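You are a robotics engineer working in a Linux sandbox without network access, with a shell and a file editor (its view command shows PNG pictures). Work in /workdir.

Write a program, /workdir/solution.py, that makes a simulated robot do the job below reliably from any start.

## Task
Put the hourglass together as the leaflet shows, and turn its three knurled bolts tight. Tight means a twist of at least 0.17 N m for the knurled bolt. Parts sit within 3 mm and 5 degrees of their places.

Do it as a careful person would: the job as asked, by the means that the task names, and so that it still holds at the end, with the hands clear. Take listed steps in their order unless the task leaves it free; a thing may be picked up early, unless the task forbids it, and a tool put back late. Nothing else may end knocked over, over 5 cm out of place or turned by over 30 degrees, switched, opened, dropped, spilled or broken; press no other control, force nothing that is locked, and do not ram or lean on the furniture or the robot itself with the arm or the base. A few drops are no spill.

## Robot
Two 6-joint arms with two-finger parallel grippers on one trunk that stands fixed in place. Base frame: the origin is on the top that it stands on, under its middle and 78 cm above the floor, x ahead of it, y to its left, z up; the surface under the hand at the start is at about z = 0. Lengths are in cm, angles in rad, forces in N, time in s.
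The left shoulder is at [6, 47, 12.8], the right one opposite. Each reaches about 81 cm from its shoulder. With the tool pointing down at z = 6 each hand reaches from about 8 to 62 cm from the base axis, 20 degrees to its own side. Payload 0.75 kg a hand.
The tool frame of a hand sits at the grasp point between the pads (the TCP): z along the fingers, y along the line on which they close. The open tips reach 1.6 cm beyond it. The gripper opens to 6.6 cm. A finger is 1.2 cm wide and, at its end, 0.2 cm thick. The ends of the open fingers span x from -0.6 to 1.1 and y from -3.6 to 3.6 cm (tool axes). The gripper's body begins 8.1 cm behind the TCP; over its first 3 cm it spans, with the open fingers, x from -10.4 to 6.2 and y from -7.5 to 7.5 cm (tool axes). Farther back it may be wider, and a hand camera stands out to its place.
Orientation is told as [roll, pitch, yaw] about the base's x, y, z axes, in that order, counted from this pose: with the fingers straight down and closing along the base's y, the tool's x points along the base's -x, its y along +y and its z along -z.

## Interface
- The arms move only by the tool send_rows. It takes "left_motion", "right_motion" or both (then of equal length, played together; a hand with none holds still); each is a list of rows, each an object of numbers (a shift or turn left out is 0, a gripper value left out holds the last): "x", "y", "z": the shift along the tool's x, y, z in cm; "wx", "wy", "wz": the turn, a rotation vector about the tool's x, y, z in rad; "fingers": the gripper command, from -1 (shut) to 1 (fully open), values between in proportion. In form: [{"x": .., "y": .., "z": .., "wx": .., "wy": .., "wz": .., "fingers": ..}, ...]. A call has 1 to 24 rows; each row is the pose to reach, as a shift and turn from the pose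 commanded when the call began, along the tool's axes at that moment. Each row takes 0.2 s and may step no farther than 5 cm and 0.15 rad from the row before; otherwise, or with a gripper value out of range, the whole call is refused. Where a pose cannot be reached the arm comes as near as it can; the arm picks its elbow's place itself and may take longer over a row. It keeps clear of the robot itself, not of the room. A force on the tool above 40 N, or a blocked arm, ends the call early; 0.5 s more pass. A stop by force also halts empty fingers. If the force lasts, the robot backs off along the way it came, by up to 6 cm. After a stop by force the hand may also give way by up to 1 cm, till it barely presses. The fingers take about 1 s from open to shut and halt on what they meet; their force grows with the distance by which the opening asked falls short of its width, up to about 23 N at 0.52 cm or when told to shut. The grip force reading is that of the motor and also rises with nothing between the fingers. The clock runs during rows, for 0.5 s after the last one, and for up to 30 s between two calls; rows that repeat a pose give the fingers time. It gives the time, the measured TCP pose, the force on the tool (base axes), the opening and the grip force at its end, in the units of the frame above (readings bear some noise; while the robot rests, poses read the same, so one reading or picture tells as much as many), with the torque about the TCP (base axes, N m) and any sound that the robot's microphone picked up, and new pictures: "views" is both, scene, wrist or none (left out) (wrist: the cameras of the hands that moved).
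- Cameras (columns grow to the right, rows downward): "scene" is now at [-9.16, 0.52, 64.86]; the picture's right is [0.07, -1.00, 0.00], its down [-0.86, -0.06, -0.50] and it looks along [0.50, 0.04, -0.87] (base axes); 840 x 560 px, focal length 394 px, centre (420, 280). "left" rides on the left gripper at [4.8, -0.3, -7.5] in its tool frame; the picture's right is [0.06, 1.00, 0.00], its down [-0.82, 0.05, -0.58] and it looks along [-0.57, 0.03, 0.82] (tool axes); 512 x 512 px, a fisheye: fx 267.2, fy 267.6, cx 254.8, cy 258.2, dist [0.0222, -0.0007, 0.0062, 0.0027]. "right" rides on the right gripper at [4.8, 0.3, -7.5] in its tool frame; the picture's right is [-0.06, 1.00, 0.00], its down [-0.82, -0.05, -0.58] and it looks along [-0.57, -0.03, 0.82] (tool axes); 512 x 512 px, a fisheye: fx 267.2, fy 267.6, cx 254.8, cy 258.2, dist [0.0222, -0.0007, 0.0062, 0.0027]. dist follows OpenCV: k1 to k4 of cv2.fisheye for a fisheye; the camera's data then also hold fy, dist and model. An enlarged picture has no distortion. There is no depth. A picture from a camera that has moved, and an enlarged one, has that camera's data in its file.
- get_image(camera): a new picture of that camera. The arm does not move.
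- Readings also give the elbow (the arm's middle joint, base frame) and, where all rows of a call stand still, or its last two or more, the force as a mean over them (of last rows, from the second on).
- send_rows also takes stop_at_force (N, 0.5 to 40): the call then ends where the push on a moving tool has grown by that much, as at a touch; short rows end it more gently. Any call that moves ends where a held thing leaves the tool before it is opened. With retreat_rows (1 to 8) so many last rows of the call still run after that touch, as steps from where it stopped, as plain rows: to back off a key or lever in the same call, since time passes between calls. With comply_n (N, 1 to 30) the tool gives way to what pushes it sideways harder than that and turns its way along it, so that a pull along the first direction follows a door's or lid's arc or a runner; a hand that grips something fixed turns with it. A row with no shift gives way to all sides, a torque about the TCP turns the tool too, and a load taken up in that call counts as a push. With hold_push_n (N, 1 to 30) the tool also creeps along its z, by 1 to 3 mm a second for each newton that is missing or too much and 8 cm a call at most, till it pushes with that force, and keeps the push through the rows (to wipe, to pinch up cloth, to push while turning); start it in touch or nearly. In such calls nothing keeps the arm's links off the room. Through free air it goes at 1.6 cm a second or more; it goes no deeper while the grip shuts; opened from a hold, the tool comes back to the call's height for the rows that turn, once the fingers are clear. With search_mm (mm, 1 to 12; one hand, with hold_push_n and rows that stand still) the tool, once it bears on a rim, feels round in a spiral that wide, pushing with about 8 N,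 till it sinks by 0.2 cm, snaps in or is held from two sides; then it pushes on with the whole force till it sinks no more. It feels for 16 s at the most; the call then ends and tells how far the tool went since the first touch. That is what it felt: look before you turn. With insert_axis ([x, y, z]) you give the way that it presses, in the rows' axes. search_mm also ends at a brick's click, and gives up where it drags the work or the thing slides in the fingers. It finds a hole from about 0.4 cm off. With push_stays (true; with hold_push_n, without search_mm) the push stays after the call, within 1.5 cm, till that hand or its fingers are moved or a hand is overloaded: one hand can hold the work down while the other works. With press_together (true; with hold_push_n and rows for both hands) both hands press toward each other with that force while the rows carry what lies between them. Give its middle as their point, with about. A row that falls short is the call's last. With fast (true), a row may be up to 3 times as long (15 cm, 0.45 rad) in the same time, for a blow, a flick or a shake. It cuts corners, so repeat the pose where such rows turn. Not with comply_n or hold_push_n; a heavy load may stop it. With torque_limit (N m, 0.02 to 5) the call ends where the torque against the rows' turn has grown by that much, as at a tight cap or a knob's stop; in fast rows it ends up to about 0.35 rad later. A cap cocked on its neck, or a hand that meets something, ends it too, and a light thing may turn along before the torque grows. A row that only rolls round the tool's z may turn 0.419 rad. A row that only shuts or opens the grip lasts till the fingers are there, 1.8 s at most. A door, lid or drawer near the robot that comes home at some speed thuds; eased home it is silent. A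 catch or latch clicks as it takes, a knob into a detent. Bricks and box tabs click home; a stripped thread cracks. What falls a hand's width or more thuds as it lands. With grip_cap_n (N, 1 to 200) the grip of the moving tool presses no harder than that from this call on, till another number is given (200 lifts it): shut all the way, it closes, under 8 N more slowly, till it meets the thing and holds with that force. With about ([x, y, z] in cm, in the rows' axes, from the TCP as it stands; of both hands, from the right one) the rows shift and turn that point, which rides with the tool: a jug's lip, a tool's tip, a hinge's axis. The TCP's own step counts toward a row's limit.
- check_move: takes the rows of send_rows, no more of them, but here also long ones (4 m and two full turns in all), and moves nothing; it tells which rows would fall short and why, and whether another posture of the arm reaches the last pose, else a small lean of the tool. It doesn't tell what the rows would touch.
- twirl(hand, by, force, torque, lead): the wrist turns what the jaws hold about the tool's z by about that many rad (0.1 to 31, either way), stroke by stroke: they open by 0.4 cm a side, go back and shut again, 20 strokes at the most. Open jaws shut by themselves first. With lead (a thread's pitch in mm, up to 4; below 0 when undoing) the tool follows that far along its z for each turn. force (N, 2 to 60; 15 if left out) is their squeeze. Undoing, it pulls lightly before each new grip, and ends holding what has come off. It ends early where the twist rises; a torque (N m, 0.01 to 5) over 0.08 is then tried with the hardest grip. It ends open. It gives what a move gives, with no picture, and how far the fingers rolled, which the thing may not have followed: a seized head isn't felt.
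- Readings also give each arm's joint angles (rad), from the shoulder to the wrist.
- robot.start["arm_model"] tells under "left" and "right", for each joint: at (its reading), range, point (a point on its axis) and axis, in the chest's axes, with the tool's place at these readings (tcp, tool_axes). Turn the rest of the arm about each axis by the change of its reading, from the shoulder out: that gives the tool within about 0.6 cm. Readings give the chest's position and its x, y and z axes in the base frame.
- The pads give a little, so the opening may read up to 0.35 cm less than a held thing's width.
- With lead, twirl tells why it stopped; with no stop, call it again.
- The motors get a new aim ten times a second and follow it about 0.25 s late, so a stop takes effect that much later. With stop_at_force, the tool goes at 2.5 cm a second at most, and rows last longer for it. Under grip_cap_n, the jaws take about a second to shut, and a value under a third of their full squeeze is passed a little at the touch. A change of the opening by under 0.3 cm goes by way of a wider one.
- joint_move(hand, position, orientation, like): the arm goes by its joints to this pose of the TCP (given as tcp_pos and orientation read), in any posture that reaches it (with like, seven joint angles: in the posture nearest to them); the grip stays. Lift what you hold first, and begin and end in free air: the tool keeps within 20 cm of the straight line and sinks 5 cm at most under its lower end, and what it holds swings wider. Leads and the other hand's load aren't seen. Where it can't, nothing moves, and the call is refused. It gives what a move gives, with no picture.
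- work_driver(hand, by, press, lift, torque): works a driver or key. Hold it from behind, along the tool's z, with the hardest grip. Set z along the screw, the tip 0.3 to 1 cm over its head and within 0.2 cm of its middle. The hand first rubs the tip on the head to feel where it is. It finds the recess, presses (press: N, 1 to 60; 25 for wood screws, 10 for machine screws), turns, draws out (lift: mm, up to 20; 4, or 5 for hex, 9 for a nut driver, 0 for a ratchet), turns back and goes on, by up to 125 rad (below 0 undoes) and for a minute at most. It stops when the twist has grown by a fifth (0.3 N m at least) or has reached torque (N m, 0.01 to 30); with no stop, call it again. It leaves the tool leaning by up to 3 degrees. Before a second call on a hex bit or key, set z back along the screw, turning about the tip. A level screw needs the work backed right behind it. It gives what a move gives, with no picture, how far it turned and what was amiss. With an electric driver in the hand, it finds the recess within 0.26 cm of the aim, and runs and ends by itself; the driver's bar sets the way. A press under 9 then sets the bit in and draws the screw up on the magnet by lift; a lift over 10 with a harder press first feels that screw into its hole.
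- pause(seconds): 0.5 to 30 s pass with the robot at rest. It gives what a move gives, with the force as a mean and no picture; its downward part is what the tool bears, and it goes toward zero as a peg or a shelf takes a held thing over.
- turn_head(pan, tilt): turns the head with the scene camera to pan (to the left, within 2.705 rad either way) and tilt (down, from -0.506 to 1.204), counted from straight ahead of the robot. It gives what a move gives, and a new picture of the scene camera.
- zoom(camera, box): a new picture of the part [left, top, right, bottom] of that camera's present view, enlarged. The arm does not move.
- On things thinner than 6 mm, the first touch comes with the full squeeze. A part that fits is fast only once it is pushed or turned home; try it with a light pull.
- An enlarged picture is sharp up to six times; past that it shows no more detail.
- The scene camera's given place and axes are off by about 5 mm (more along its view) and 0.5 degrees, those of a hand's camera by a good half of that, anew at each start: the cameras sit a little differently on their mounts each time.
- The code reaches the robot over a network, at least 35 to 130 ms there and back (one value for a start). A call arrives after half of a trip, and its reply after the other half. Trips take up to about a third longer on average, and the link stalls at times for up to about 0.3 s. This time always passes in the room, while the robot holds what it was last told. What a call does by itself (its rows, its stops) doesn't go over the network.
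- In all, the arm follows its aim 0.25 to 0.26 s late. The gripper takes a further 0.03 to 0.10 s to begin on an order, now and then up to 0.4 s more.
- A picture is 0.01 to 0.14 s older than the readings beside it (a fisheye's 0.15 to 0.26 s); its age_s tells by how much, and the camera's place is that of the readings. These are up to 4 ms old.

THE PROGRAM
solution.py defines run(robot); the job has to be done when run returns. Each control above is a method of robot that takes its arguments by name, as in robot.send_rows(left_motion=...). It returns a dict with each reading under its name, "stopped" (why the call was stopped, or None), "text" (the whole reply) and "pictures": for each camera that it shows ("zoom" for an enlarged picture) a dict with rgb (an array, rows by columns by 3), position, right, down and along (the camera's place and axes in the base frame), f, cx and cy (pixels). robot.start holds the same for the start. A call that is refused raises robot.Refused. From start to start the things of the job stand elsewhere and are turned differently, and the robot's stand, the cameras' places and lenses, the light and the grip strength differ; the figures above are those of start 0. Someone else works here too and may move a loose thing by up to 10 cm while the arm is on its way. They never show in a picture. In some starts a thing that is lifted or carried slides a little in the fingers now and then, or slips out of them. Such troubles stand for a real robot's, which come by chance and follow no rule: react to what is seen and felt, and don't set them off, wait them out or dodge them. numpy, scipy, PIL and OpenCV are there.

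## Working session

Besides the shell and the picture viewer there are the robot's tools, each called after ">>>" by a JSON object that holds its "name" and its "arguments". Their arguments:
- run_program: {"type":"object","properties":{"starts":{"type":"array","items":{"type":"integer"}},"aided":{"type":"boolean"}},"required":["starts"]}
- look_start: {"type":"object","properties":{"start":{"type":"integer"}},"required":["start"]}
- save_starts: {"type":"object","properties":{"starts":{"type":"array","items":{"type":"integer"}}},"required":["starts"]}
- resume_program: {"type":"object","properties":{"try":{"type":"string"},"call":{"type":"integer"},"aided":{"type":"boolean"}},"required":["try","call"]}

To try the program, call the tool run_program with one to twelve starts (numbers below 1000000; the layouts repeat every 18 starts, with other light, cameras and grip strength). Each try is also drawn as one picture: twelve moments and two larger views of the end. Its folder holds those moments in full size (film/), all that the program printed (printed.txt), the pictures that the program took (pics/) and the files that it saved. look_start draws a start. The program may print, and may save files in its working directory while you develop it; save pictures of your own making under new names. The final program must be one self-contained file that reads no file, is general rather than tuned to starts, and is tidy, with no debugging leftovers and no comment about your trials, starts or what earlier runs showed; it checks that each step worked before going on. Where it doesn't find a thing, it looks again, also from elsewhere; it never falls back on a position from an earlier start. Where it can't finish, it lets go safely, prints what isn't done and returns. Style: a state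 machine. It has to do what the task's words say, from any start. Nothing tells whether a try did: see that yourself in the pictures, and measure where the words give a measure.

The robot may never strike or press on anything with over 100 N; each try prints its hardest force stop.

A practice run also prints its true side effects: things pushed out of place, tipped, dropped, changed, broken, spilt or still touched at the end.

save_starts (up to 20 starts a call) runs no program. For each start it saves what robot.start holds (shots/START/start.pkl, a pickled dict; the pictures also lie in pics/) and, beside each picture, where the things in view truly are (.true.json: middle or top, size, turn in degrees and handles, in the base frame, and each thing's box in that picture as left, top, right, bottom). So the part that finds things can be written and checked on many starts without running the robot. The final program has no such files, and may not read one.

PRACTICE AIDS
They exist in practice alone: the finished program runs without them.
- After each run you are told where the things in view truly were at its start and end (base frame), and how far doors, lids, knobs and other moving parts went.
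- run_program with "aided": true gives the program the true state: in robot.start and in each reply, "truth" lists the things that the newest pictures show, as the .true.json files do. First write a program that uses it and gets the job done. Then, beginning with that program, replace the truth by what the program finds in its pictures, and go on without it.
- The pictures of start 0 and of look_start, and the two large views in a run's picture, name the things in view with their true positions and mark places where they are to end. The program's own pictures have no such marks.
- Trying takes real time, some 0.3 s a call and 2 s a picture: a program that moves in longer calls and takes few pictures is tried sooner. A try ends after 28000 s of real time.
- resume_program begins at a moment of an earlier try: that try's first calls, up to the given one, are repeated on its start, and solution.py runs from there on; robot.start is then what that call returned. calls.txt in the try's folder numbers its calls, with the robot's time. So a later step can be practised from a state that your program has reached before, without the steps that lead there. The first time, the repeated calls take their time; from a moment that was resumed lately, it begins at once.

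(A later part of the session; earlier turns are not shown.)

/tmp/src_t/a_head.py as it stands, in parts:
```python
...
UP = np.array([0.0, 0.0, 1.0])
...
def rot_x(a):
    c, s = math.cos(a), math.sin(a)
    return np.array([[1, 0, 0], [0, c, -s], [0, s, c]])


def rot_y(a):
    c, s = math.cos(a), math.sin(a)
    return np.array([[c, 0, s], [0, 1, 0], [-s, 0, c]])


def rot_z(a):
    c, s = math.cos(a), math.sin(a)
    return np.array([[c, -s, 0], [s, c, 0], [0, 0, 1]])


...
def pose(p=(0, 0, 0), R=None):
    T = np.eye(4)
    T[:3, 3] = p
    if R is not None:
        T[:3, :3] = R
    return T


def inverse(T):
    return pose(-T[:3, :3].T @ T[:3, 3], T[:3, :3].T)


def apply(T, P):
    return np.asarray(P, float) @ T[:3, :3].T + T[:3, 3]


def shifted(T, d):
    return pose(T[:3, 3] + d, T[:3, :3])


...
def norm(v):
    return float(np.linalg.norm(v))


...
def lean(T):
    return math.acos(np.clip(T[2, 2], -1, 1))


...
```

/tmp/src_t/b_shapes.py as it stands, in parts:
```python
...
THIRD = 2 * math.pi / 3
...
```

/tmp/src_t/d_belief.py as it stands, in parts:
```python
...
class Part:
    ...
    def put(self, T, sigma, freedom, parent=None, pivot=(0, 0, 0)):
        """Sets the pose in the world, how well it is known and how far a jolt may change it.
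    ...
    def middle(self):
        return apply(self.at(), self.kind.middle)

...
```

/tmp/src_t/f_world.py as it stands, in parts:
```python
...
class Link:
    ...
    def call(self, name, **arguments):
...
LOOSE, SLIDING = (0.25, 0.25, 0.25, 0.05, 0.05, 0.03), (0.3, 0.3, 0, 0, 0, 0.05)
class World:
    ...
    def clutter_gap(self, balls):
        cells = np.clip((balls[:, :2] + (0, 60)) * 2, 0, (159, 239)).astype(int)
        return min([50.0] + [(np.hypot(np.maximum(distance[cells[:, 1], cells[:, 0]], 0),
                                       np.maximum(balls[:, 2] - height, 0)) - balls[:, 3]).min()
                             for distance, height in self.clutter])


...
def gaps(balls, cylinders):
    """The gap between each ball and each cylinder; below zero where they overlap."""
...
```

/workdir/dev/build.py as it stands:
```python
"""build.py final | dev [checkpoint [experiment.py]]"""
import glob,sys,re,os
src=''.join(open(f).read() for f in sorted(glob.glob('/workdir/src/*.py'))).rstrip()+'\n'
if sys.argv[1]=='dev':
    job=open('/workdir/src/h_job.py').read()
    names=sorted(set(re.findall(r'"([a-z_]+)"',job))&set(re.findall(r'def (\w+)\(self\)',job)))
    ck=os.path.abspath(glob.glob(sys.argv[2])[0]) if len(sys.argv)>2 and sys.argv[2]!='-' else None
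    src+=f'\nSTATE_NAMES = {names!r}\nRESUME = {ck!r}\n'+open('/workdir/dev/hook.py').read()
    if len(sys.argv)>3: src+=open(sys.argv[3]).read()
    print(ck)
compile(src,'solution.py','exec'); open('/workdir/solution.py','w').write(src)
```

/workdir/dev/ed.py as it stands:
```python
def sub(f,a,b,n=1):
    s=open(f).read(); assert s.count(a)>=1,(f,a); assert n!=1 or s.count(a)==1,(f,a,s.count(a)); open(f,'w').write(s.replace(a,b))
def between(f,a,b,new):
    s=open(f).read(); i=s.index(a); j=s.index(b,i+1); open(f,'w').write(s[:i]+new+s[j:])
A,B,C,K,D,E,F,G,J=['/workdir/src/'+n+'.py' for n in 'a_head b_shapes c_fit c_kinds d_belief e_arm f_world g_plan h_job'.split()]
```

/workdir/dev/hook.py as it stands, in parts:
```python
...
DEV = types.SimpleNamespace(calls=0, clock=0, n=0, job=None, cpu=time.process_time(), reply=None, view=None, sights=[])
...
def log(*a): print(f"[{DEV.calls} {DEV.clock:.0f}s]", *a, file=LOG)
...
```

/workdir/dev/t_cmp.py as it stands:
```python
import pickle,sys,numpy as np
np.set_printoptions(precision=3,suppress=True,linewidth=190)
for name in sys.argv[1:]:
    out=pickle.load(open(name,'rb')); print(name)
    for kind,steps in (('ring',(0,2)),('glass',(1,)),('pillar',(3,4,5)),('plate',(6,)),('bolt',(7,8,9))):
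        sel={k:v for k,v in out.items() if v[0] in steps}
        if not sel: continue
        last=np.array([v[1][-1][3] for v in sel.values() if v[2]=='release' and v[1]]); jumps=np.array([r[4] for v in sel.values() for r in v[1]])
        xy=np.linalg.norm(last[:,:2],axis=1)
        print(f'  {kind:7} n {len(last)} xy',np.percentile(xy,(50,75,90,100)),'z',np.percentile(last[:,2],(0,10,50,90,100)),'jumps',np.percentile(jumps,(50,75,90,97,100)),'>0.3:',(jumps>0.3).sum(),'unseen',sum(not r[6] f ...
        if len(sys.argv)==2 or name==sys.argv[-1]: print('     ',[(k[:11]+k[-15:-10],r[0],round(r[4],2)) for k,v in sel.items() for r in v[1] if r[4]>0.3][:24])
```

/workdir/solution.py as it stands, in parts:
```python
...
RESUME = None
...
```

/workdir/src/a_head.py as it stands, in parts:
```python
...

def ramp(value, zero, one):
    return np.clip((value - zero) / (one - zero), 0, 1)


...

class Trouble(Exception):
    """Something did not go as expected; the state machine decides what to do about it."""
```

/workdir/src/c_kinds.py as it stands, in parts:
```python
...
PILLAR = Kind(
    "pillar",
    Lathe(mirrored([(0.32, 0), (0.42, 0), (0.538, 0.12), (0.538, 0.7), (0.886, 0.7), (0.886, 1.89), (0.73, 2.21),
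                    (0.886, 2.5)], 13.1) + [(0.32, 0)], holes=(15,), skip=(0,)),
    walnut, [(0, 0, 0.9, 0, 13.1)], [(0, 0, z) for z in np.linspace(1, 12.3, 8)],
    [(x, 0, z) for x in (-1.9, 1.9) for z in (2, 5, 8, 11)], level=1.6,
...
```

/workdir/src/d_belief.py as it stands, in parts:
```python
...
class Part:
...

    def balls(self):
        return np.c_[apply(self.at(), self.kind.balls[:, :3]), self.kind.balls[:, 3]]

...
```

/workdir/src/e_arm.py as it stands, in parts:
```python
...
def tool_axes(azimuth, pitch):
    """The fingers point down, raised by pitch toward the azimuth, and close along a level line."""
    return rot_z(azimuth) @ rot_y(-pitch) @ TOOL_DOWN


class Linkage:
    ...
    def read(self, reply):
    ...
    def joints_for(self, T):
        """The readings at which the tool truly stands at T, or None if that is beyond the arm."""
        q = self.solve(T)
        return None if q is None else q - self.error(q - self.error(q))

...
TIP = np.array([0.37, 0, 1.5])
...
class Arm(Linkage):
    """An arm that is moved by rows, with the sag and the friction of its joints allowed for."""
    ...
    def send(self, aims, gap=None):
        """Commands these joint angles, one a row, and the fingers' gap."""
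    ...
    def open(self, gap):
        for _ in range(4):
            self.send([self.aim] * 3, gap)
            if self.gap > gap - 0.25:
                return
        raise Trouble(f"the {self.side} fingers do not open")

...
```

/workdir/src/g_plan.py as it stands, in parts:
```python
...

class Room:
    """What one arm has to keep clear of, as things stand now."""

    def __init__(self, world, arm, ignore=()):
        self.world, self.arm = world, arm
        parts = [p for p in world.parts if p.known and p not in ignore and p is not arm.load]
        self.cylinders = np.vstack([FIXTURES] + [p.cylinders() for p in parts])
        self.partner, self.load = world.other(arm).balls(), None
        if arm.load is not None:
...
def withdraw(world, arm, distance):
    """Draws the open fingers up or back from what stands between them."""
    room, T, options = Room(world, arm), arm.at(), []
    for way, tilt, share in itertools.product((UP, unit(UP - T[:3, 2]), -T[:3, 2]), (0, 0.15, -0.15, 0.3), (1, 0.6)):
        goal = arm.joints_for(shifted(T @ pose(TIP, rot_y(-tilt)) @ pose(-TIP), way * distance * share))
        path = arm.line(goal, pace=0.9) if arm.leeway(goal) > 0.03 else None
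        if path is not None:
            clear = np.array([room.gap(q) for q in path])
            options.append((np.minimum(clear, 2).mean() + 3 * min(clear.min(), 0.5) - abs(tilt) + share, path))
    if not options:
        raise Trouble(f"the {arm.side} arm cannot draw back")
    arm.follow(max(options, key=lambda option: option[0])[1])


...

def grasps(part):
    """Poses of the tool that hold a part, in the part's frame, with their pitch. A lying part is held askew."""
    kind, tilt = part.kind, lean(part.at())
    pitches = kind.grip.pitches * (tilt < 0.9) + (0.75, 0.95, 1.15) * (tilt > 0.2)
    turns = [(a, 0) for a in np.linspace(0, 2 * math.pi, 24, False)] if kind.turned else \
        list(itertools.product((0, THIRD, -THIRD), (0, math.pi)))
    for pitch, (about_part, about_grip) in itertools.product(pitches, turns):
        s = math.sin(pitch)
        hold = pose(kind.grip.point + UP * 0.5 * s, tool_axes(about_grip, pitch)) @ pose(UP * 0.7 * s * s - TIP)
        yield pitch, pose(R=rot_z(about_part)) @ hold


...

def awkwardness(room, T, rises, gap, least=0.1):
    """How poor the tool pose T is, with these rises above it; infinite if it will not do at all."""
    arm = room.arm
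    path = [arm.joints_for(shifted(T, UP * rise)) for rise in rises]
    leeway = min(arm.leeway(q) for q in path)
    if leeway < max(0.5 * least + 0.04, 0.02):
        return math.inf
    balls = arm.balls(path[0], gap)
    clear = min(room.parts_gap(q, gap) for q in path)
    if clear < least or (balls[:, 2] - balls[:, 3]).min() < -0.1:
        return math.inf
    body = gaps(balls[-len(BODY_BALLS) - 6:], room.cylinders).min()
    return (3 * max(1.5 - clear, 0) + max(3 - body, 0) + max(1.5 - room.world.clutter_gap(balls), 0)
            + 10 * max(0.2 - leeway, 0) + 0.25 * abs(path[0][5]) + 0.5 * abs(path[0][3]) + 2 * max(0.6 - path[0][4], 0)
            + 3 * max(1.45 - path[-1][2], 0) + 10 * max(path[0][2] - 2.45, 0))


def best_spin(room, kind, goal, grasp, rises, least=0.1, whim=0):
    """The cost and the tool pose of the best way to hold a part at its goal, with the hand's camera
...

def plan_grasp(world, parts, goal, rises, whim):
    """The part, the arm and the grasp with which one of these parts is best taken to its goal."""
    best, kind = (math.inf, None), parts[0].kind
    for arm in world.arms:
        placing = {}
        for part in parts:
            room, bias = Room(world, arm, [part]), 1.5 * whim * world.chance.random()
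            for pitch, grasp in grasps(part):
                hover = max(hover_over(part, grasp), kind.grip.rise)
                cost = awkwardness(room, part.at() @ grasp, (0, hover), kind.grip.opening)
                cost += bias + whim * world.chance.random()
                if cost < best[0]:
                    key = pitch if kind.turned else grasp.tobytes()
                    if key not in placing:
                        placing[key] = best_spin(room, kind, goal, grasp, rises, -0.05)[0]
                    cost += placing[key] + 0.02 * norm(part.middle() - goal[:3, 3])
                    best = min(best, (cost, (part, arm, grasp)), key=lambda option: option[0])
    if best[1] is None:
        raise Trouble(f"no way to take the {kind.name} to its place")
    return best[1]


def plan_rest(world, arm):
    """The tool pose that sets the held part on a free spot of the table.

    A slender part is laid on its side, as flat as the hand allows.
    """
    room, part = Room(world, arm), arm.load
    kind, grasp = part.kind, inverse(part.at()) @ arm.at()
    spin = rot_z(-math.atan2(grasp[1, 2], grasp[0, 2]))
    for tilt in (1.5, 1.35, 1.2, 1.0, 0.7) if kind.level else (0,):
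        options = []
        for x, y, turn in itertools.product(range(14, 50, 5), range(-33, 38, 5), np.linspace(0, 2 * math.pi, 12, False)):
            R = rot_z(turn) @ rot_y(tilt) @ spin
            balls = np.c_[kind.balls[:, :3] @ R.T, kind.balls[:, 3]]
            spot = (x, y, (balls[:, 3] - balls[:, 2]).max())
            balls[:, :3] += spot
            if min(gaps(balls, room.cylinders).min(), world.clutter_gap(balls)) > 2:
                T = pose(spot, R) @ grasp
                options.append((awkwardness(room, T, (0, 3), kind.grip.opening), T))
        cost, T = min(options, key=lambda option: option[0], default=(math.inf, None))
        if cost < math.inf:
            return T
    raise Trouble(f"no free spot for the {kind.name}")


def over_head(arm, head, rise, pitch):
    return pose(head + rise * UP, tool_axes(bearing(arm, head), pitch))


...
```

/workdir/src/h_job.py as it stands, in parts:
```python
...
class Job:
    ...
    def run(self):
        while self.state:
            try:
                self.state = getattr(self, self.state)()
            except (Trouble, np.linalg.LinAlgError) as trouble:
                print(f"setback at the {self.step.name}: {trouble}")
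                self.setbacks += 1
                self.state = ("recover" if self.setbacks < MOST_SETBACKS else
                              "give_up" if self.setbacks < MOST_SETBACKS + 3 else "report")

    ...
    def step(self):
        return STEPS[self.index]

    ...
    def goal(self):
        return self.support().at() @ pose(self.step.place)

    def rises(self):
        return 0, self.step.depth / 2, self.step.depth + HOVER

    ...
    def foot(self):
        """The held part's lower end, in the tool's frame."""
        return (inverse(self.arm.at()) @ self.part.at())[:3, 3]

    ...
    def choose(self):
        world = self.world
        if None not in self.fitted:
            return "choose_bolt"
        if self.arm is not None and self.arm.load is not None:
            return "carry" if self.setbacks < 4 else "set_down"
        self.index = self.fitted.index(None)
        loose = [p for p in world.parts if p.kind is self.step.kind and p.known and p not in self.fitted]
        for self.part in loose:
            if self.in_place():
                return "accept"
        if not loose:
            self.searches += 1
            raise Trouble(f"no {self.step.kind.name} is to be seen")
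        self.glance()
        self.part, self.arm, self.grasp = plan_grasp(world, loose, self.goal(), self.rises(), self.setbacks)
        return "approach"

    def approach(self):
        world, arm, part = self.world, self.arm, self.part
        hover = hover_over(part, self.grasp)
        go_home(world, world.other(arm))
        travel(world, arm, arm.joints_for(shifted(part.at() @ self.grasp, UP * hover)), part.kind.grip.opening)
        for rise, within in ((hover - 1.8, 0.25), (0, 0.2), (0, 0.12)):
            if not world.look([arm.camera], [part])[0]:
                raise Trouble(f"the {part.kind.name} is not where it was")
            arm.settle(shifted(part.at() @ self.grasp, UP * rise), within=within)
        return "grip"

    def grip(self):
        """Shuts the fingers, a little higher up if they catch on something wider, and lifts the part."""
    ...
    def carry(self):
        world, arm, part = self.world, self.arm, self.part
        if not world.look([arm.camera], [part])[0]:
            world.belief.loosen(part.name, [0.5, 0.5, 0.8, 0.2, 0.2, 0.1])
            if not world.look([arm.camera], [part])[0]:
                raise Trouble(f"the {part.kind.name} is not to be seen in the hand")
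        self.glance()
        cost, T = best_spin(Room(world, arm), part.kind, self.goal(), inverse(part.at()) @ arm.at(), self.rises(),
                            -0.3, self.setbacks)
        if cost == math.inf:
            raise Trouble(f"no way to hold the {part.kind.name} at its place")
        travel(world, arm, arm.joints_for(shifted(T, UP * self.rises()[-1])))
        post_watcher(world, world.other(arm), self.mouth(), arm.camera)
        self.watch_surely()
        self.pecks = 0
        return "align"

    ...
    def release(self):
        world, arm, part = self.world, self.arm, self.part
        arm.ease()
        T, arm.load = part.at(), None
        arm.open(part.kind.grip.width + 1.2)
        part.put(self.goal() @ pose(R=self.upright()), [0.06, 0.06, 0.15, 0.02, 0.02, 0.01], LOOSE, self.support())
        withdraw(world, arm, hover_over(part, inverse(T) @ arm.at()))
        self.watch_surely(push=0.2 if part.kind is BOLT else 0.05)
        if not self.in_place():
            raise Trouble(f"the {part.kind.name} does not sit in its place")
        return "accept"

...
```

```bash
cd /workdir; export OMP_NUM_THREADS=1; cp -r src dev/src_025pre; cat > /tmp/e.py <<'E'
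exec(open('/workdir/dev/ed.py').read())
between(G,'def grasps(part):','def awkwardness','''def grasps(kind, tilt):
    """Poses of the tool that hold a part, in the part's frame, with their pitch. A lying part is held askew."""
    pitches = kind.grip.pitches * (tilt < 0.9) + (0.75, 0.95, 1.15) * (tilt > 0.2) + (1.5,) * (tilt > 0.9)
    turns = [(a, 0) for a in np.linspace(0, 2 * math.pi, 24, False)] if kind.turned else \\
        list(itertools.product((0, THIRD, -THIRD), (0, math.pi)))
    for pitch, (about_part, about_grip) in itertools.product(pitches, turns):
        s = math.sin(pitch)
        hold = pose(kind.grip.point + UP * 0.5 * s, tool_axes(about_grip, pitch)) @ pose(UP * 0.7 * s * s - TIP)
        yield pitch, pose(R=rot_z(about_part)) @ hold


def hover_over(kind, at, grasp):
    """How far the tool must rise from this grasp to be well above a part at this pose."""
    return (apply(at, kind.balls[:, :3])[:, 2] + kind.balls[:, 3]).max() - apply(at @ grasp, TIP)[2] + 2.5


''')
between(G,'def plan_grasp','def over_head','''def plan_grasp(world, part, at, goal, rises, whim=0):
    """The cost, the arm and the grasp with which a part at this pose is best taken to its goal.

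    A grasp that only serves to lay the part down elsewhere costs a DETOUR.
    """
    best, kind = (math.inf, None, None), part.kind
    for arm in world.arms:
        room, placing = Room(world, arm, [part]), {}
        bias = 0.02 * norm(at[:3, 3] - goal[:3, 3]) + 1.5 * whim * world.chance.random()
        for pitch, grasp in grasps(kind, lean(at)):
            hover = max(hover_over(kind, at, grasp), kind.grip.rise)
            cost = awkwardness(room, at @ grasp, (0, hover), kind.grip.opening) + bias + whim * world.chance.random()
            if cost < best[0]:
                key = pitch if kind.turned else grasp.tobytes()
                if key not in placing:
                    placing[key] = min(best_spin(room, kind, goal, grasp, rises, -0.05)[0], DETOUR)
                best = min(best, (cost + placing[key] + 3 * max(pitch - 0.75, 0), arm, grasp), key=by_cost)
    return best


def plan_rest(world, arm, goal, rises):
    """The tool pose that sets the held part on a free spot of the table, best on one from which it can be
    taken to its goal. A slender part is laid on its side, as flat as the hand allows."""
    room, part = Room(world, arm), arm.load
    kind, grasp = part.kind, inverse(part.at()) @ arm.at()
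    spin, turns = rot_z(-math.atan2(grasp[1, 2], grasp[0, 2])), np.linspace(0, 2 * math.pi, 12, False)
    for tilt in (1.5, 1.35, 1.2, 1.0, 0.7) if kind.level else (0,):
        options = []
        for x, y, turn in itertools.product(range(14, 50, 5), range(-33, 38, 5), turns):
            R = rot_z(turn) @ rot_y(tilt) @ spin
            balls = np.c_[kind.balls[:, :3] @ R.T, kind.balls[:, 3]]
            spot = (x, y, (balls[:, 3] - balls[:, 2]).max())
            balls[:, :3] += spot
            if min(gaps(balls, room.cylinders).min(), world.clutter_gap(balls)) > 2:
                options.append((awkwardness(room, pose(spot, R) @ grasp, (0, 3), kind.grip.opening), pose(spot, R)))
        options = sorted((option for option in options if option[0] < math.inf), key=by_cost)
        if options:
            return min(((cost + plan_grasp(world, part, at, goal, rises)[0], at @ grasp)
                        for cost, at in options[::len(options) // 40 + 1]), key=by_cost)[1]
    raise Trouble(f"no free spot for the {kind.name}")


''')
s=open(G).read().replace('key=lambda option: option[0]','key=by_cost').replace('class Room:','DETOUR = 40\n\n\nclass Room:'); open(G,'w').write(s)
s=open(F).read().replace('key=lambda option: option[0]','key=by_cost'); open(F,'w').write(s)
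sub(A,'''def ramp(''','''
def ramp(''')
sub(A,'''class Trouble''','''def by_cost(option):
    return option[0]


class Trouble''')
sub(J,'''        self.part, self.arm, self.grasp = plan_grasp(world, loose, self.goal(), self.rises(), self.setbacks)
        return "approach"
''','''        plans = [(*plan_grasp(world, part, at, self.goal(), self.rises(), self.setbacks), part, at)
                 for part in loose for at in part.ways_up()]
        cost, arm, self.grasp, self.part, at = min(plans, key=by_cost)
        if cost == math.inf:
            raise Trouble(f"no way to take hold of the {self.step.kind.name}")
        self.arm, self.part.offset = arm, self.part.offset @ inverse(self.part.at()) @ at
        return "approach"
''')
sub(J,'hover = hover_over(part, self.grasp)','hover = hover_over(part.kind, part.at(), self.grasp)')
sub(J,'hover_over(part, inverse(T) @ arm.at())','hover_over(part.kind, part.at(), inverse(T) @ arm.at())')
sub(J,'''            raise Trouble(f"no way to hold the {part.kind.name} at its place")
''','''            self.setbacks += 1
            return "set_down"
''')
sub(J,'plan_rest(world, arm)','plan_rest(world, arm, self.goal(), self.rises())')
sub(D,'''    def balls(self):
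        return np.c_[apply(self.at(), self.kind.balls''','''    def ways_up(self):
        """Its pose; for a lying pillar, whose ends are alike, also the pose with the other end as its foot."""
        T = self.at()
        return [T] + [T @ pose(2 * self.kind.middle, rot_x(math.pi))] * (self.kind is PILLAR and lean(T) > 0.9)

    def balls(self):
        return np.c_[apply(self.at(), self.kind.balls''')
E
python3 /tmp/e.py; grep -n "by_cost" src/*.py | wc -l
python3 - <<'E'
s=open('/workdir/dev/t_lying.py').read()
a=s.index('        try:'); b=s.index('        tot.set')
s=s[:a]+'''        c,arm,grasp,at=min([(*plan_grasp(w,part,at,job.goal(),job.rises()),at) for at in part.ways_up()],key=by_cost); ok=int(c<DETOUR)
        out+=' ----' if c==math.inf else ' %s%.1f'%(arm.side[0],math.acos(-grasp[2,2]))
        if DETOUR<=c<math.inf:
            q=arm.q; arm.q=arm.joints_for(shifted(at@grasp,4*UP)); part.put(shifted(at,4*UP),[.05]*6,LOOSE,arm); arm.load=part
            try:
                T=plan_rest(w,arm,job.goal(),job.rises()); at2=T@inverse(grasp); c2,a2,g2=plan_grasp(w,part,at2,job.goal(),job.rises())
                out+='>%s%.1f(%s %.0f)'%(a2.side[0],math.acos(-g2[2,2]),at2[:2,3].round(),c2) if a2 else '>inf'; ok=int(c2<DETOUR)
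            except Trouble: out+='>none'
            arm.q=q; arm.load=None
'''+s[b:]
open('/workdir/dev/t_lying.py','w').write(s)
E
time python3 dev/t_lying.py "(3,4,5,7,8,9)" '024_start2[358]/ck/*_choose.pkl' '024_start3[15]/ck/*_choose.pkl'; python3 dev/t_cmp.py /tmp/b_b.pkl /tmp/n_b.pkl | cut -c1-600
```

```text
10
024_start23/ 3 [36. 22.]  l1.5 l1.5 l1.1 l0.9 l0.9 l1.5 r0.9 l1.1 0.2s
024_start23/ 4 [36. 22.]  l1.5 l1.1 l1.1 l1.5 l0.9 l1.1 .... l1.1 0.2s
024_start23/ 5 [36. 22.]  l0.9 l0.9 l0.9 l0.9 l0.9 .... l0.9 l1.1>l0.8([19. 32.] 7) 9.5s
024_start23/ 7 [ 27. -17.]  r1.5 l0.8 ---- l0.8 r0.8 r1.5 r0.9 r0.8 0.2s
024_start23/ 8 [ 27. -17.]  r1.5 l0.8 ---- l1.5 r0.8 r1.5 r0.8 r0.8 0.2s
024_start23/ 9 [ 27. -17.]  r1.5 l0.8 .... r1.1 r0.8 r1.5 r0.8 r0.8 0.3s
024_start25/ 3 [17. 17.]  l0.9 l1.1 l1.5 l1.5 l0.9 ---- l1.5 .... 0.5s
024_start25/ 4 [29. 17.]  l0.9 l1.1 l1.1 l0.9 l0.9 .... l0.9 l1.1 0.3s
024_start25/ 5 [29. 17.]  l1.5>r0.9([39. 22.] 8) l1.1>r0.8([44. 22.] 11) l1.1>r0.8([44. 22.] 11) l1.5>r0.9([39. 22.] 8) l0.9>r0.9([14. 32.] 10) .... r1.5 l1.5>r0.9([39. 22.] 8) 8.6s
024_start25/ 7 [ 30. -19.]  r1.5 r1.5 l1.1 ---- r0.8 .... .... r0.8 0.3s
024_start25/ 8 [ 24. -20.]  r0.8 l0.8 .... r1.1 r0.8 r1.1 r0.8 .... 0.4s
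024_start25/ 9 [ 24. -20.]  r1.5 l0.8 l0.8 ---- r0.8 ---- .... .... 0.2s
024_start28/ 3 [17. 20.]  l0.9 l1.1 l1.5 l1.5 l0.9 l1.5 l1.5 .... 0.5s
024_start28/ 4 [23. 21.]  l0.9 l1.1 l1.1 l1.1 l0.9 l0.9 .... l1.1 0.2s
024_start28/ 5 [29. 21.]  l0.9>l0.8([19. 37.] 9) l1.1>l0.8([19. 37.] 9) l1.1>l0.8([19. 37.] 9) l0.9>l0.8([19. 37.] 9) l0.9>l0.8([19. 37.] 9) .... r0.9 l1.5>l0.8([24. 32.] 9) 8.3s
024_start28/ 7 [ 38. -16.]  r1.5 l0.8 l0.8 l1.1 r0.8 r0.8 .... r0.8 0.1s
024_start28/ 8 [ 38. -16.]  r1.5 l1.5 l0.8 ---- r0.8 r0.8 .... r0.8 0.2s
024_start28/ 9 [ 38. -16.]  r1.5 r1.5 l0.8 .... r0.8 r1.5 .... r0.8 0.2s
024_start31/ 3 [25. 14.]  l0.9 l1.1 l0.9 l1.1 l0.9 l1.1 l1.1 .... 0.5s
024_start31/ 4 [37. 16.]  l1.5 l1.1 l1.1 ---- l0.9 .... l0.9 l1.5 0.2s
024_start31/ 5 [37. 16.]  l0.9 l1.1 l1.1 l1.1 l0.9 .... .... l1.1 0.2s
024_start31/ 7 [ 26. -22.]  r0.9 ---- r0.8 r1.1 r0.8 r1.1 r0.8 .... 0.3s
024_start31/ 8 [ 26. -22.]  r1.5 l1.1 ---- r1.5 r0.8 ---- r1.5 .... 0.2s
024_start31/ 9 [ 26. -22.]  r1.5 r1.5 r1.1 r1.5 r0.8 ---- .... .... 0.2s
024_start35/ 3 [20. 21.]  l0.9 l1.1 ---- ---- l0.9 l0.9 l1.5 l1.5 0.3s
024_start35/ 4 [20. 21.]  l0.9 l1.1 l1.5 ---- l0.9 l1.5 .... ---- 0.2s
024_start35/ 5 [26. 20.]  l1.1 l1.1 l1.1 l0.9 l0.9 .... l0.9 l1.1 0.3s
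024_start35/ 7 [ 41. -19.]  r1.5 l1.5 l0.8 ---- r0.8 r1.1 .... r0.8 0.2s
024_start35/ 8 [ 41. -19.]  r1.5 ---- l0.8 ---- r0.8 r0.8 .... r0.8 0.2s
024_start35/ 9 [ 41. -19.]  r1.5 ---- l0.8 r1.5 r0.8 r1.5 r0.8 r0.8 0.2s
{3: np.float64(0.92), 4: np.float64(0.91), 5: np.float64(1.0), 7: np.float64(0.89), 8: np.float64(0.83), 9: np.float64(0.88)}
/tmp/b_b.pkl
  ring    n 40 xy [0.069 0.076 0.087 0.108] z [-0.045 -0.034 -0.     0.076  0.141] jumps [0.007 0.013 0.028 0.144 0.258] >0.3: 0 unseen 0
  plate   n 20 xy [0.294 0.331 0.36  0.431] z [-0.07   0.019  0.072  0.104  0.128] jumps [0.019 0.163 0.254 0.292 0.371] >0.3: 2 unseen 0
  bolt    n 60 xy [0.078 0.124 0.171 0.256] z [-0.164 -0.091  0.502  0.711  0.841] jumps [0.02  0.035 0.062 0.194 5.081] >0.3: 6 unseen 1
/tmp/n_b.pkl
  ring    n 40 xy [0.061 0.072 0.081 0.093] z [-0.036 -0.02   0.009  0.093  0.158] jumps [0.011 0.018 0.029 0.044 0.084] >0.3: 0 unseen 0
      []
  plate   n 20 xy [0.283 0.324 0.356 0.441] z [0.03  0.044 0.076 0.117 0.123] jumps [0.01  0.017 0.023 0.046 0.382] >0.3: 1 unseen 0
      [('024_start18/0518', 532, 0.38)]
  bolt    n 60 xy [0.077 0.117 0.144 0.25 ] z [-0.145 -0.102  0.517  0.73   0.855] jumps [0.02  0.033 0.051 0.278 4.169] >0.3: 10 unseen 3
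      [('023_start1//0484', 497, 0.57), ('023_start10/0361', 373, 0.65), ('023_start10/0416', 448, 0.68), ('023_start10/0478', 486, 4.17), ('023_start10/0478', 492, 0.75), ('023_start12/0405', 429, 0.63), ('024_start34/0386', 397, 0.31), ('024_start34/0386', 408, 0.32), ('024_start35/0862', 881, 0.4), ('024_start35/0862', 887, 0.39)]
real	2m44.932s
user	2m43.397s
sys	0m0.549s
```

```bash
cd /workdir; export OMP_NUM_THREADS=1; cat > dev/mkfaults.py <<'E'
"""mkfaults.py "{start: [(step, share of the carry)]}" -> dev/faults.py (practice only: opens the fingers in mid-carry)"""
import pickle,sys
tab={tuple(round(v) for v in d['left_tcp_pos']+d['right_tcp_pos']):f for s,f in eval(sys.argv[1]).items() for d in [pickle.load(open(f'/workdir/shots/{s}/start.pkl','rb'))]}
open('/workdir/dev/faults.py','w').write('FAULTS = %r\n'%tab+'''
_follow2 = Arm.follow
def follow2(self, path, *a, **k):
    if not hasattr(DEV, "faults"):
        s = DEV.robot.start; p = np.array(s["left_tcp_pos"] + s["right_tcp_pos"]) if isinstance(s["left_tcp_pos"], list) else np.r_[s["left_tcp_pos"], s["right_tcp_pos"]]
        DEV.faults = dict(next((f for k, f in FAULTS.items() if np.abs(p - k).max() < 0.8), [])) if not RESUME else {}
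    j = DEV.job
    if j and j.state == "carry" and self.load is not None and j.index in DEV.faults:
        _follow2(self, path[:max(1, round(len(path) * DEV.faults.pop(j.index)))], *a, **k)
        log("FAULT drop", self.load.name, self.load.middle().round(1))
        load, self.load = self.load, None
        self.send([self.aim] * 4, load.kind.grip.width + 1.0); self.link.call("pause", seconds=1); self.load = load
        self.gap = 0.0
        raise Trouble("dropped on purpose")
    return _follow2(self, path, *a, **k)
Arm.follow = follow2
''')
E
python3 dev/mkfaults.py "{22:[(8,.3)],35:[(7,.15)],23:[(5,.3)],4:[(9,.7)],1:[(3,.15)],3:[(4,.5)],6:[(0,.5),(2,.8)],8:[(1,.15)],9:[(1,.5)],12:[(6,.75)],13:[(5,.1),(7,.5)]}"; python3 dev/build.py dev - dev/faults.py
```

```text
None
```

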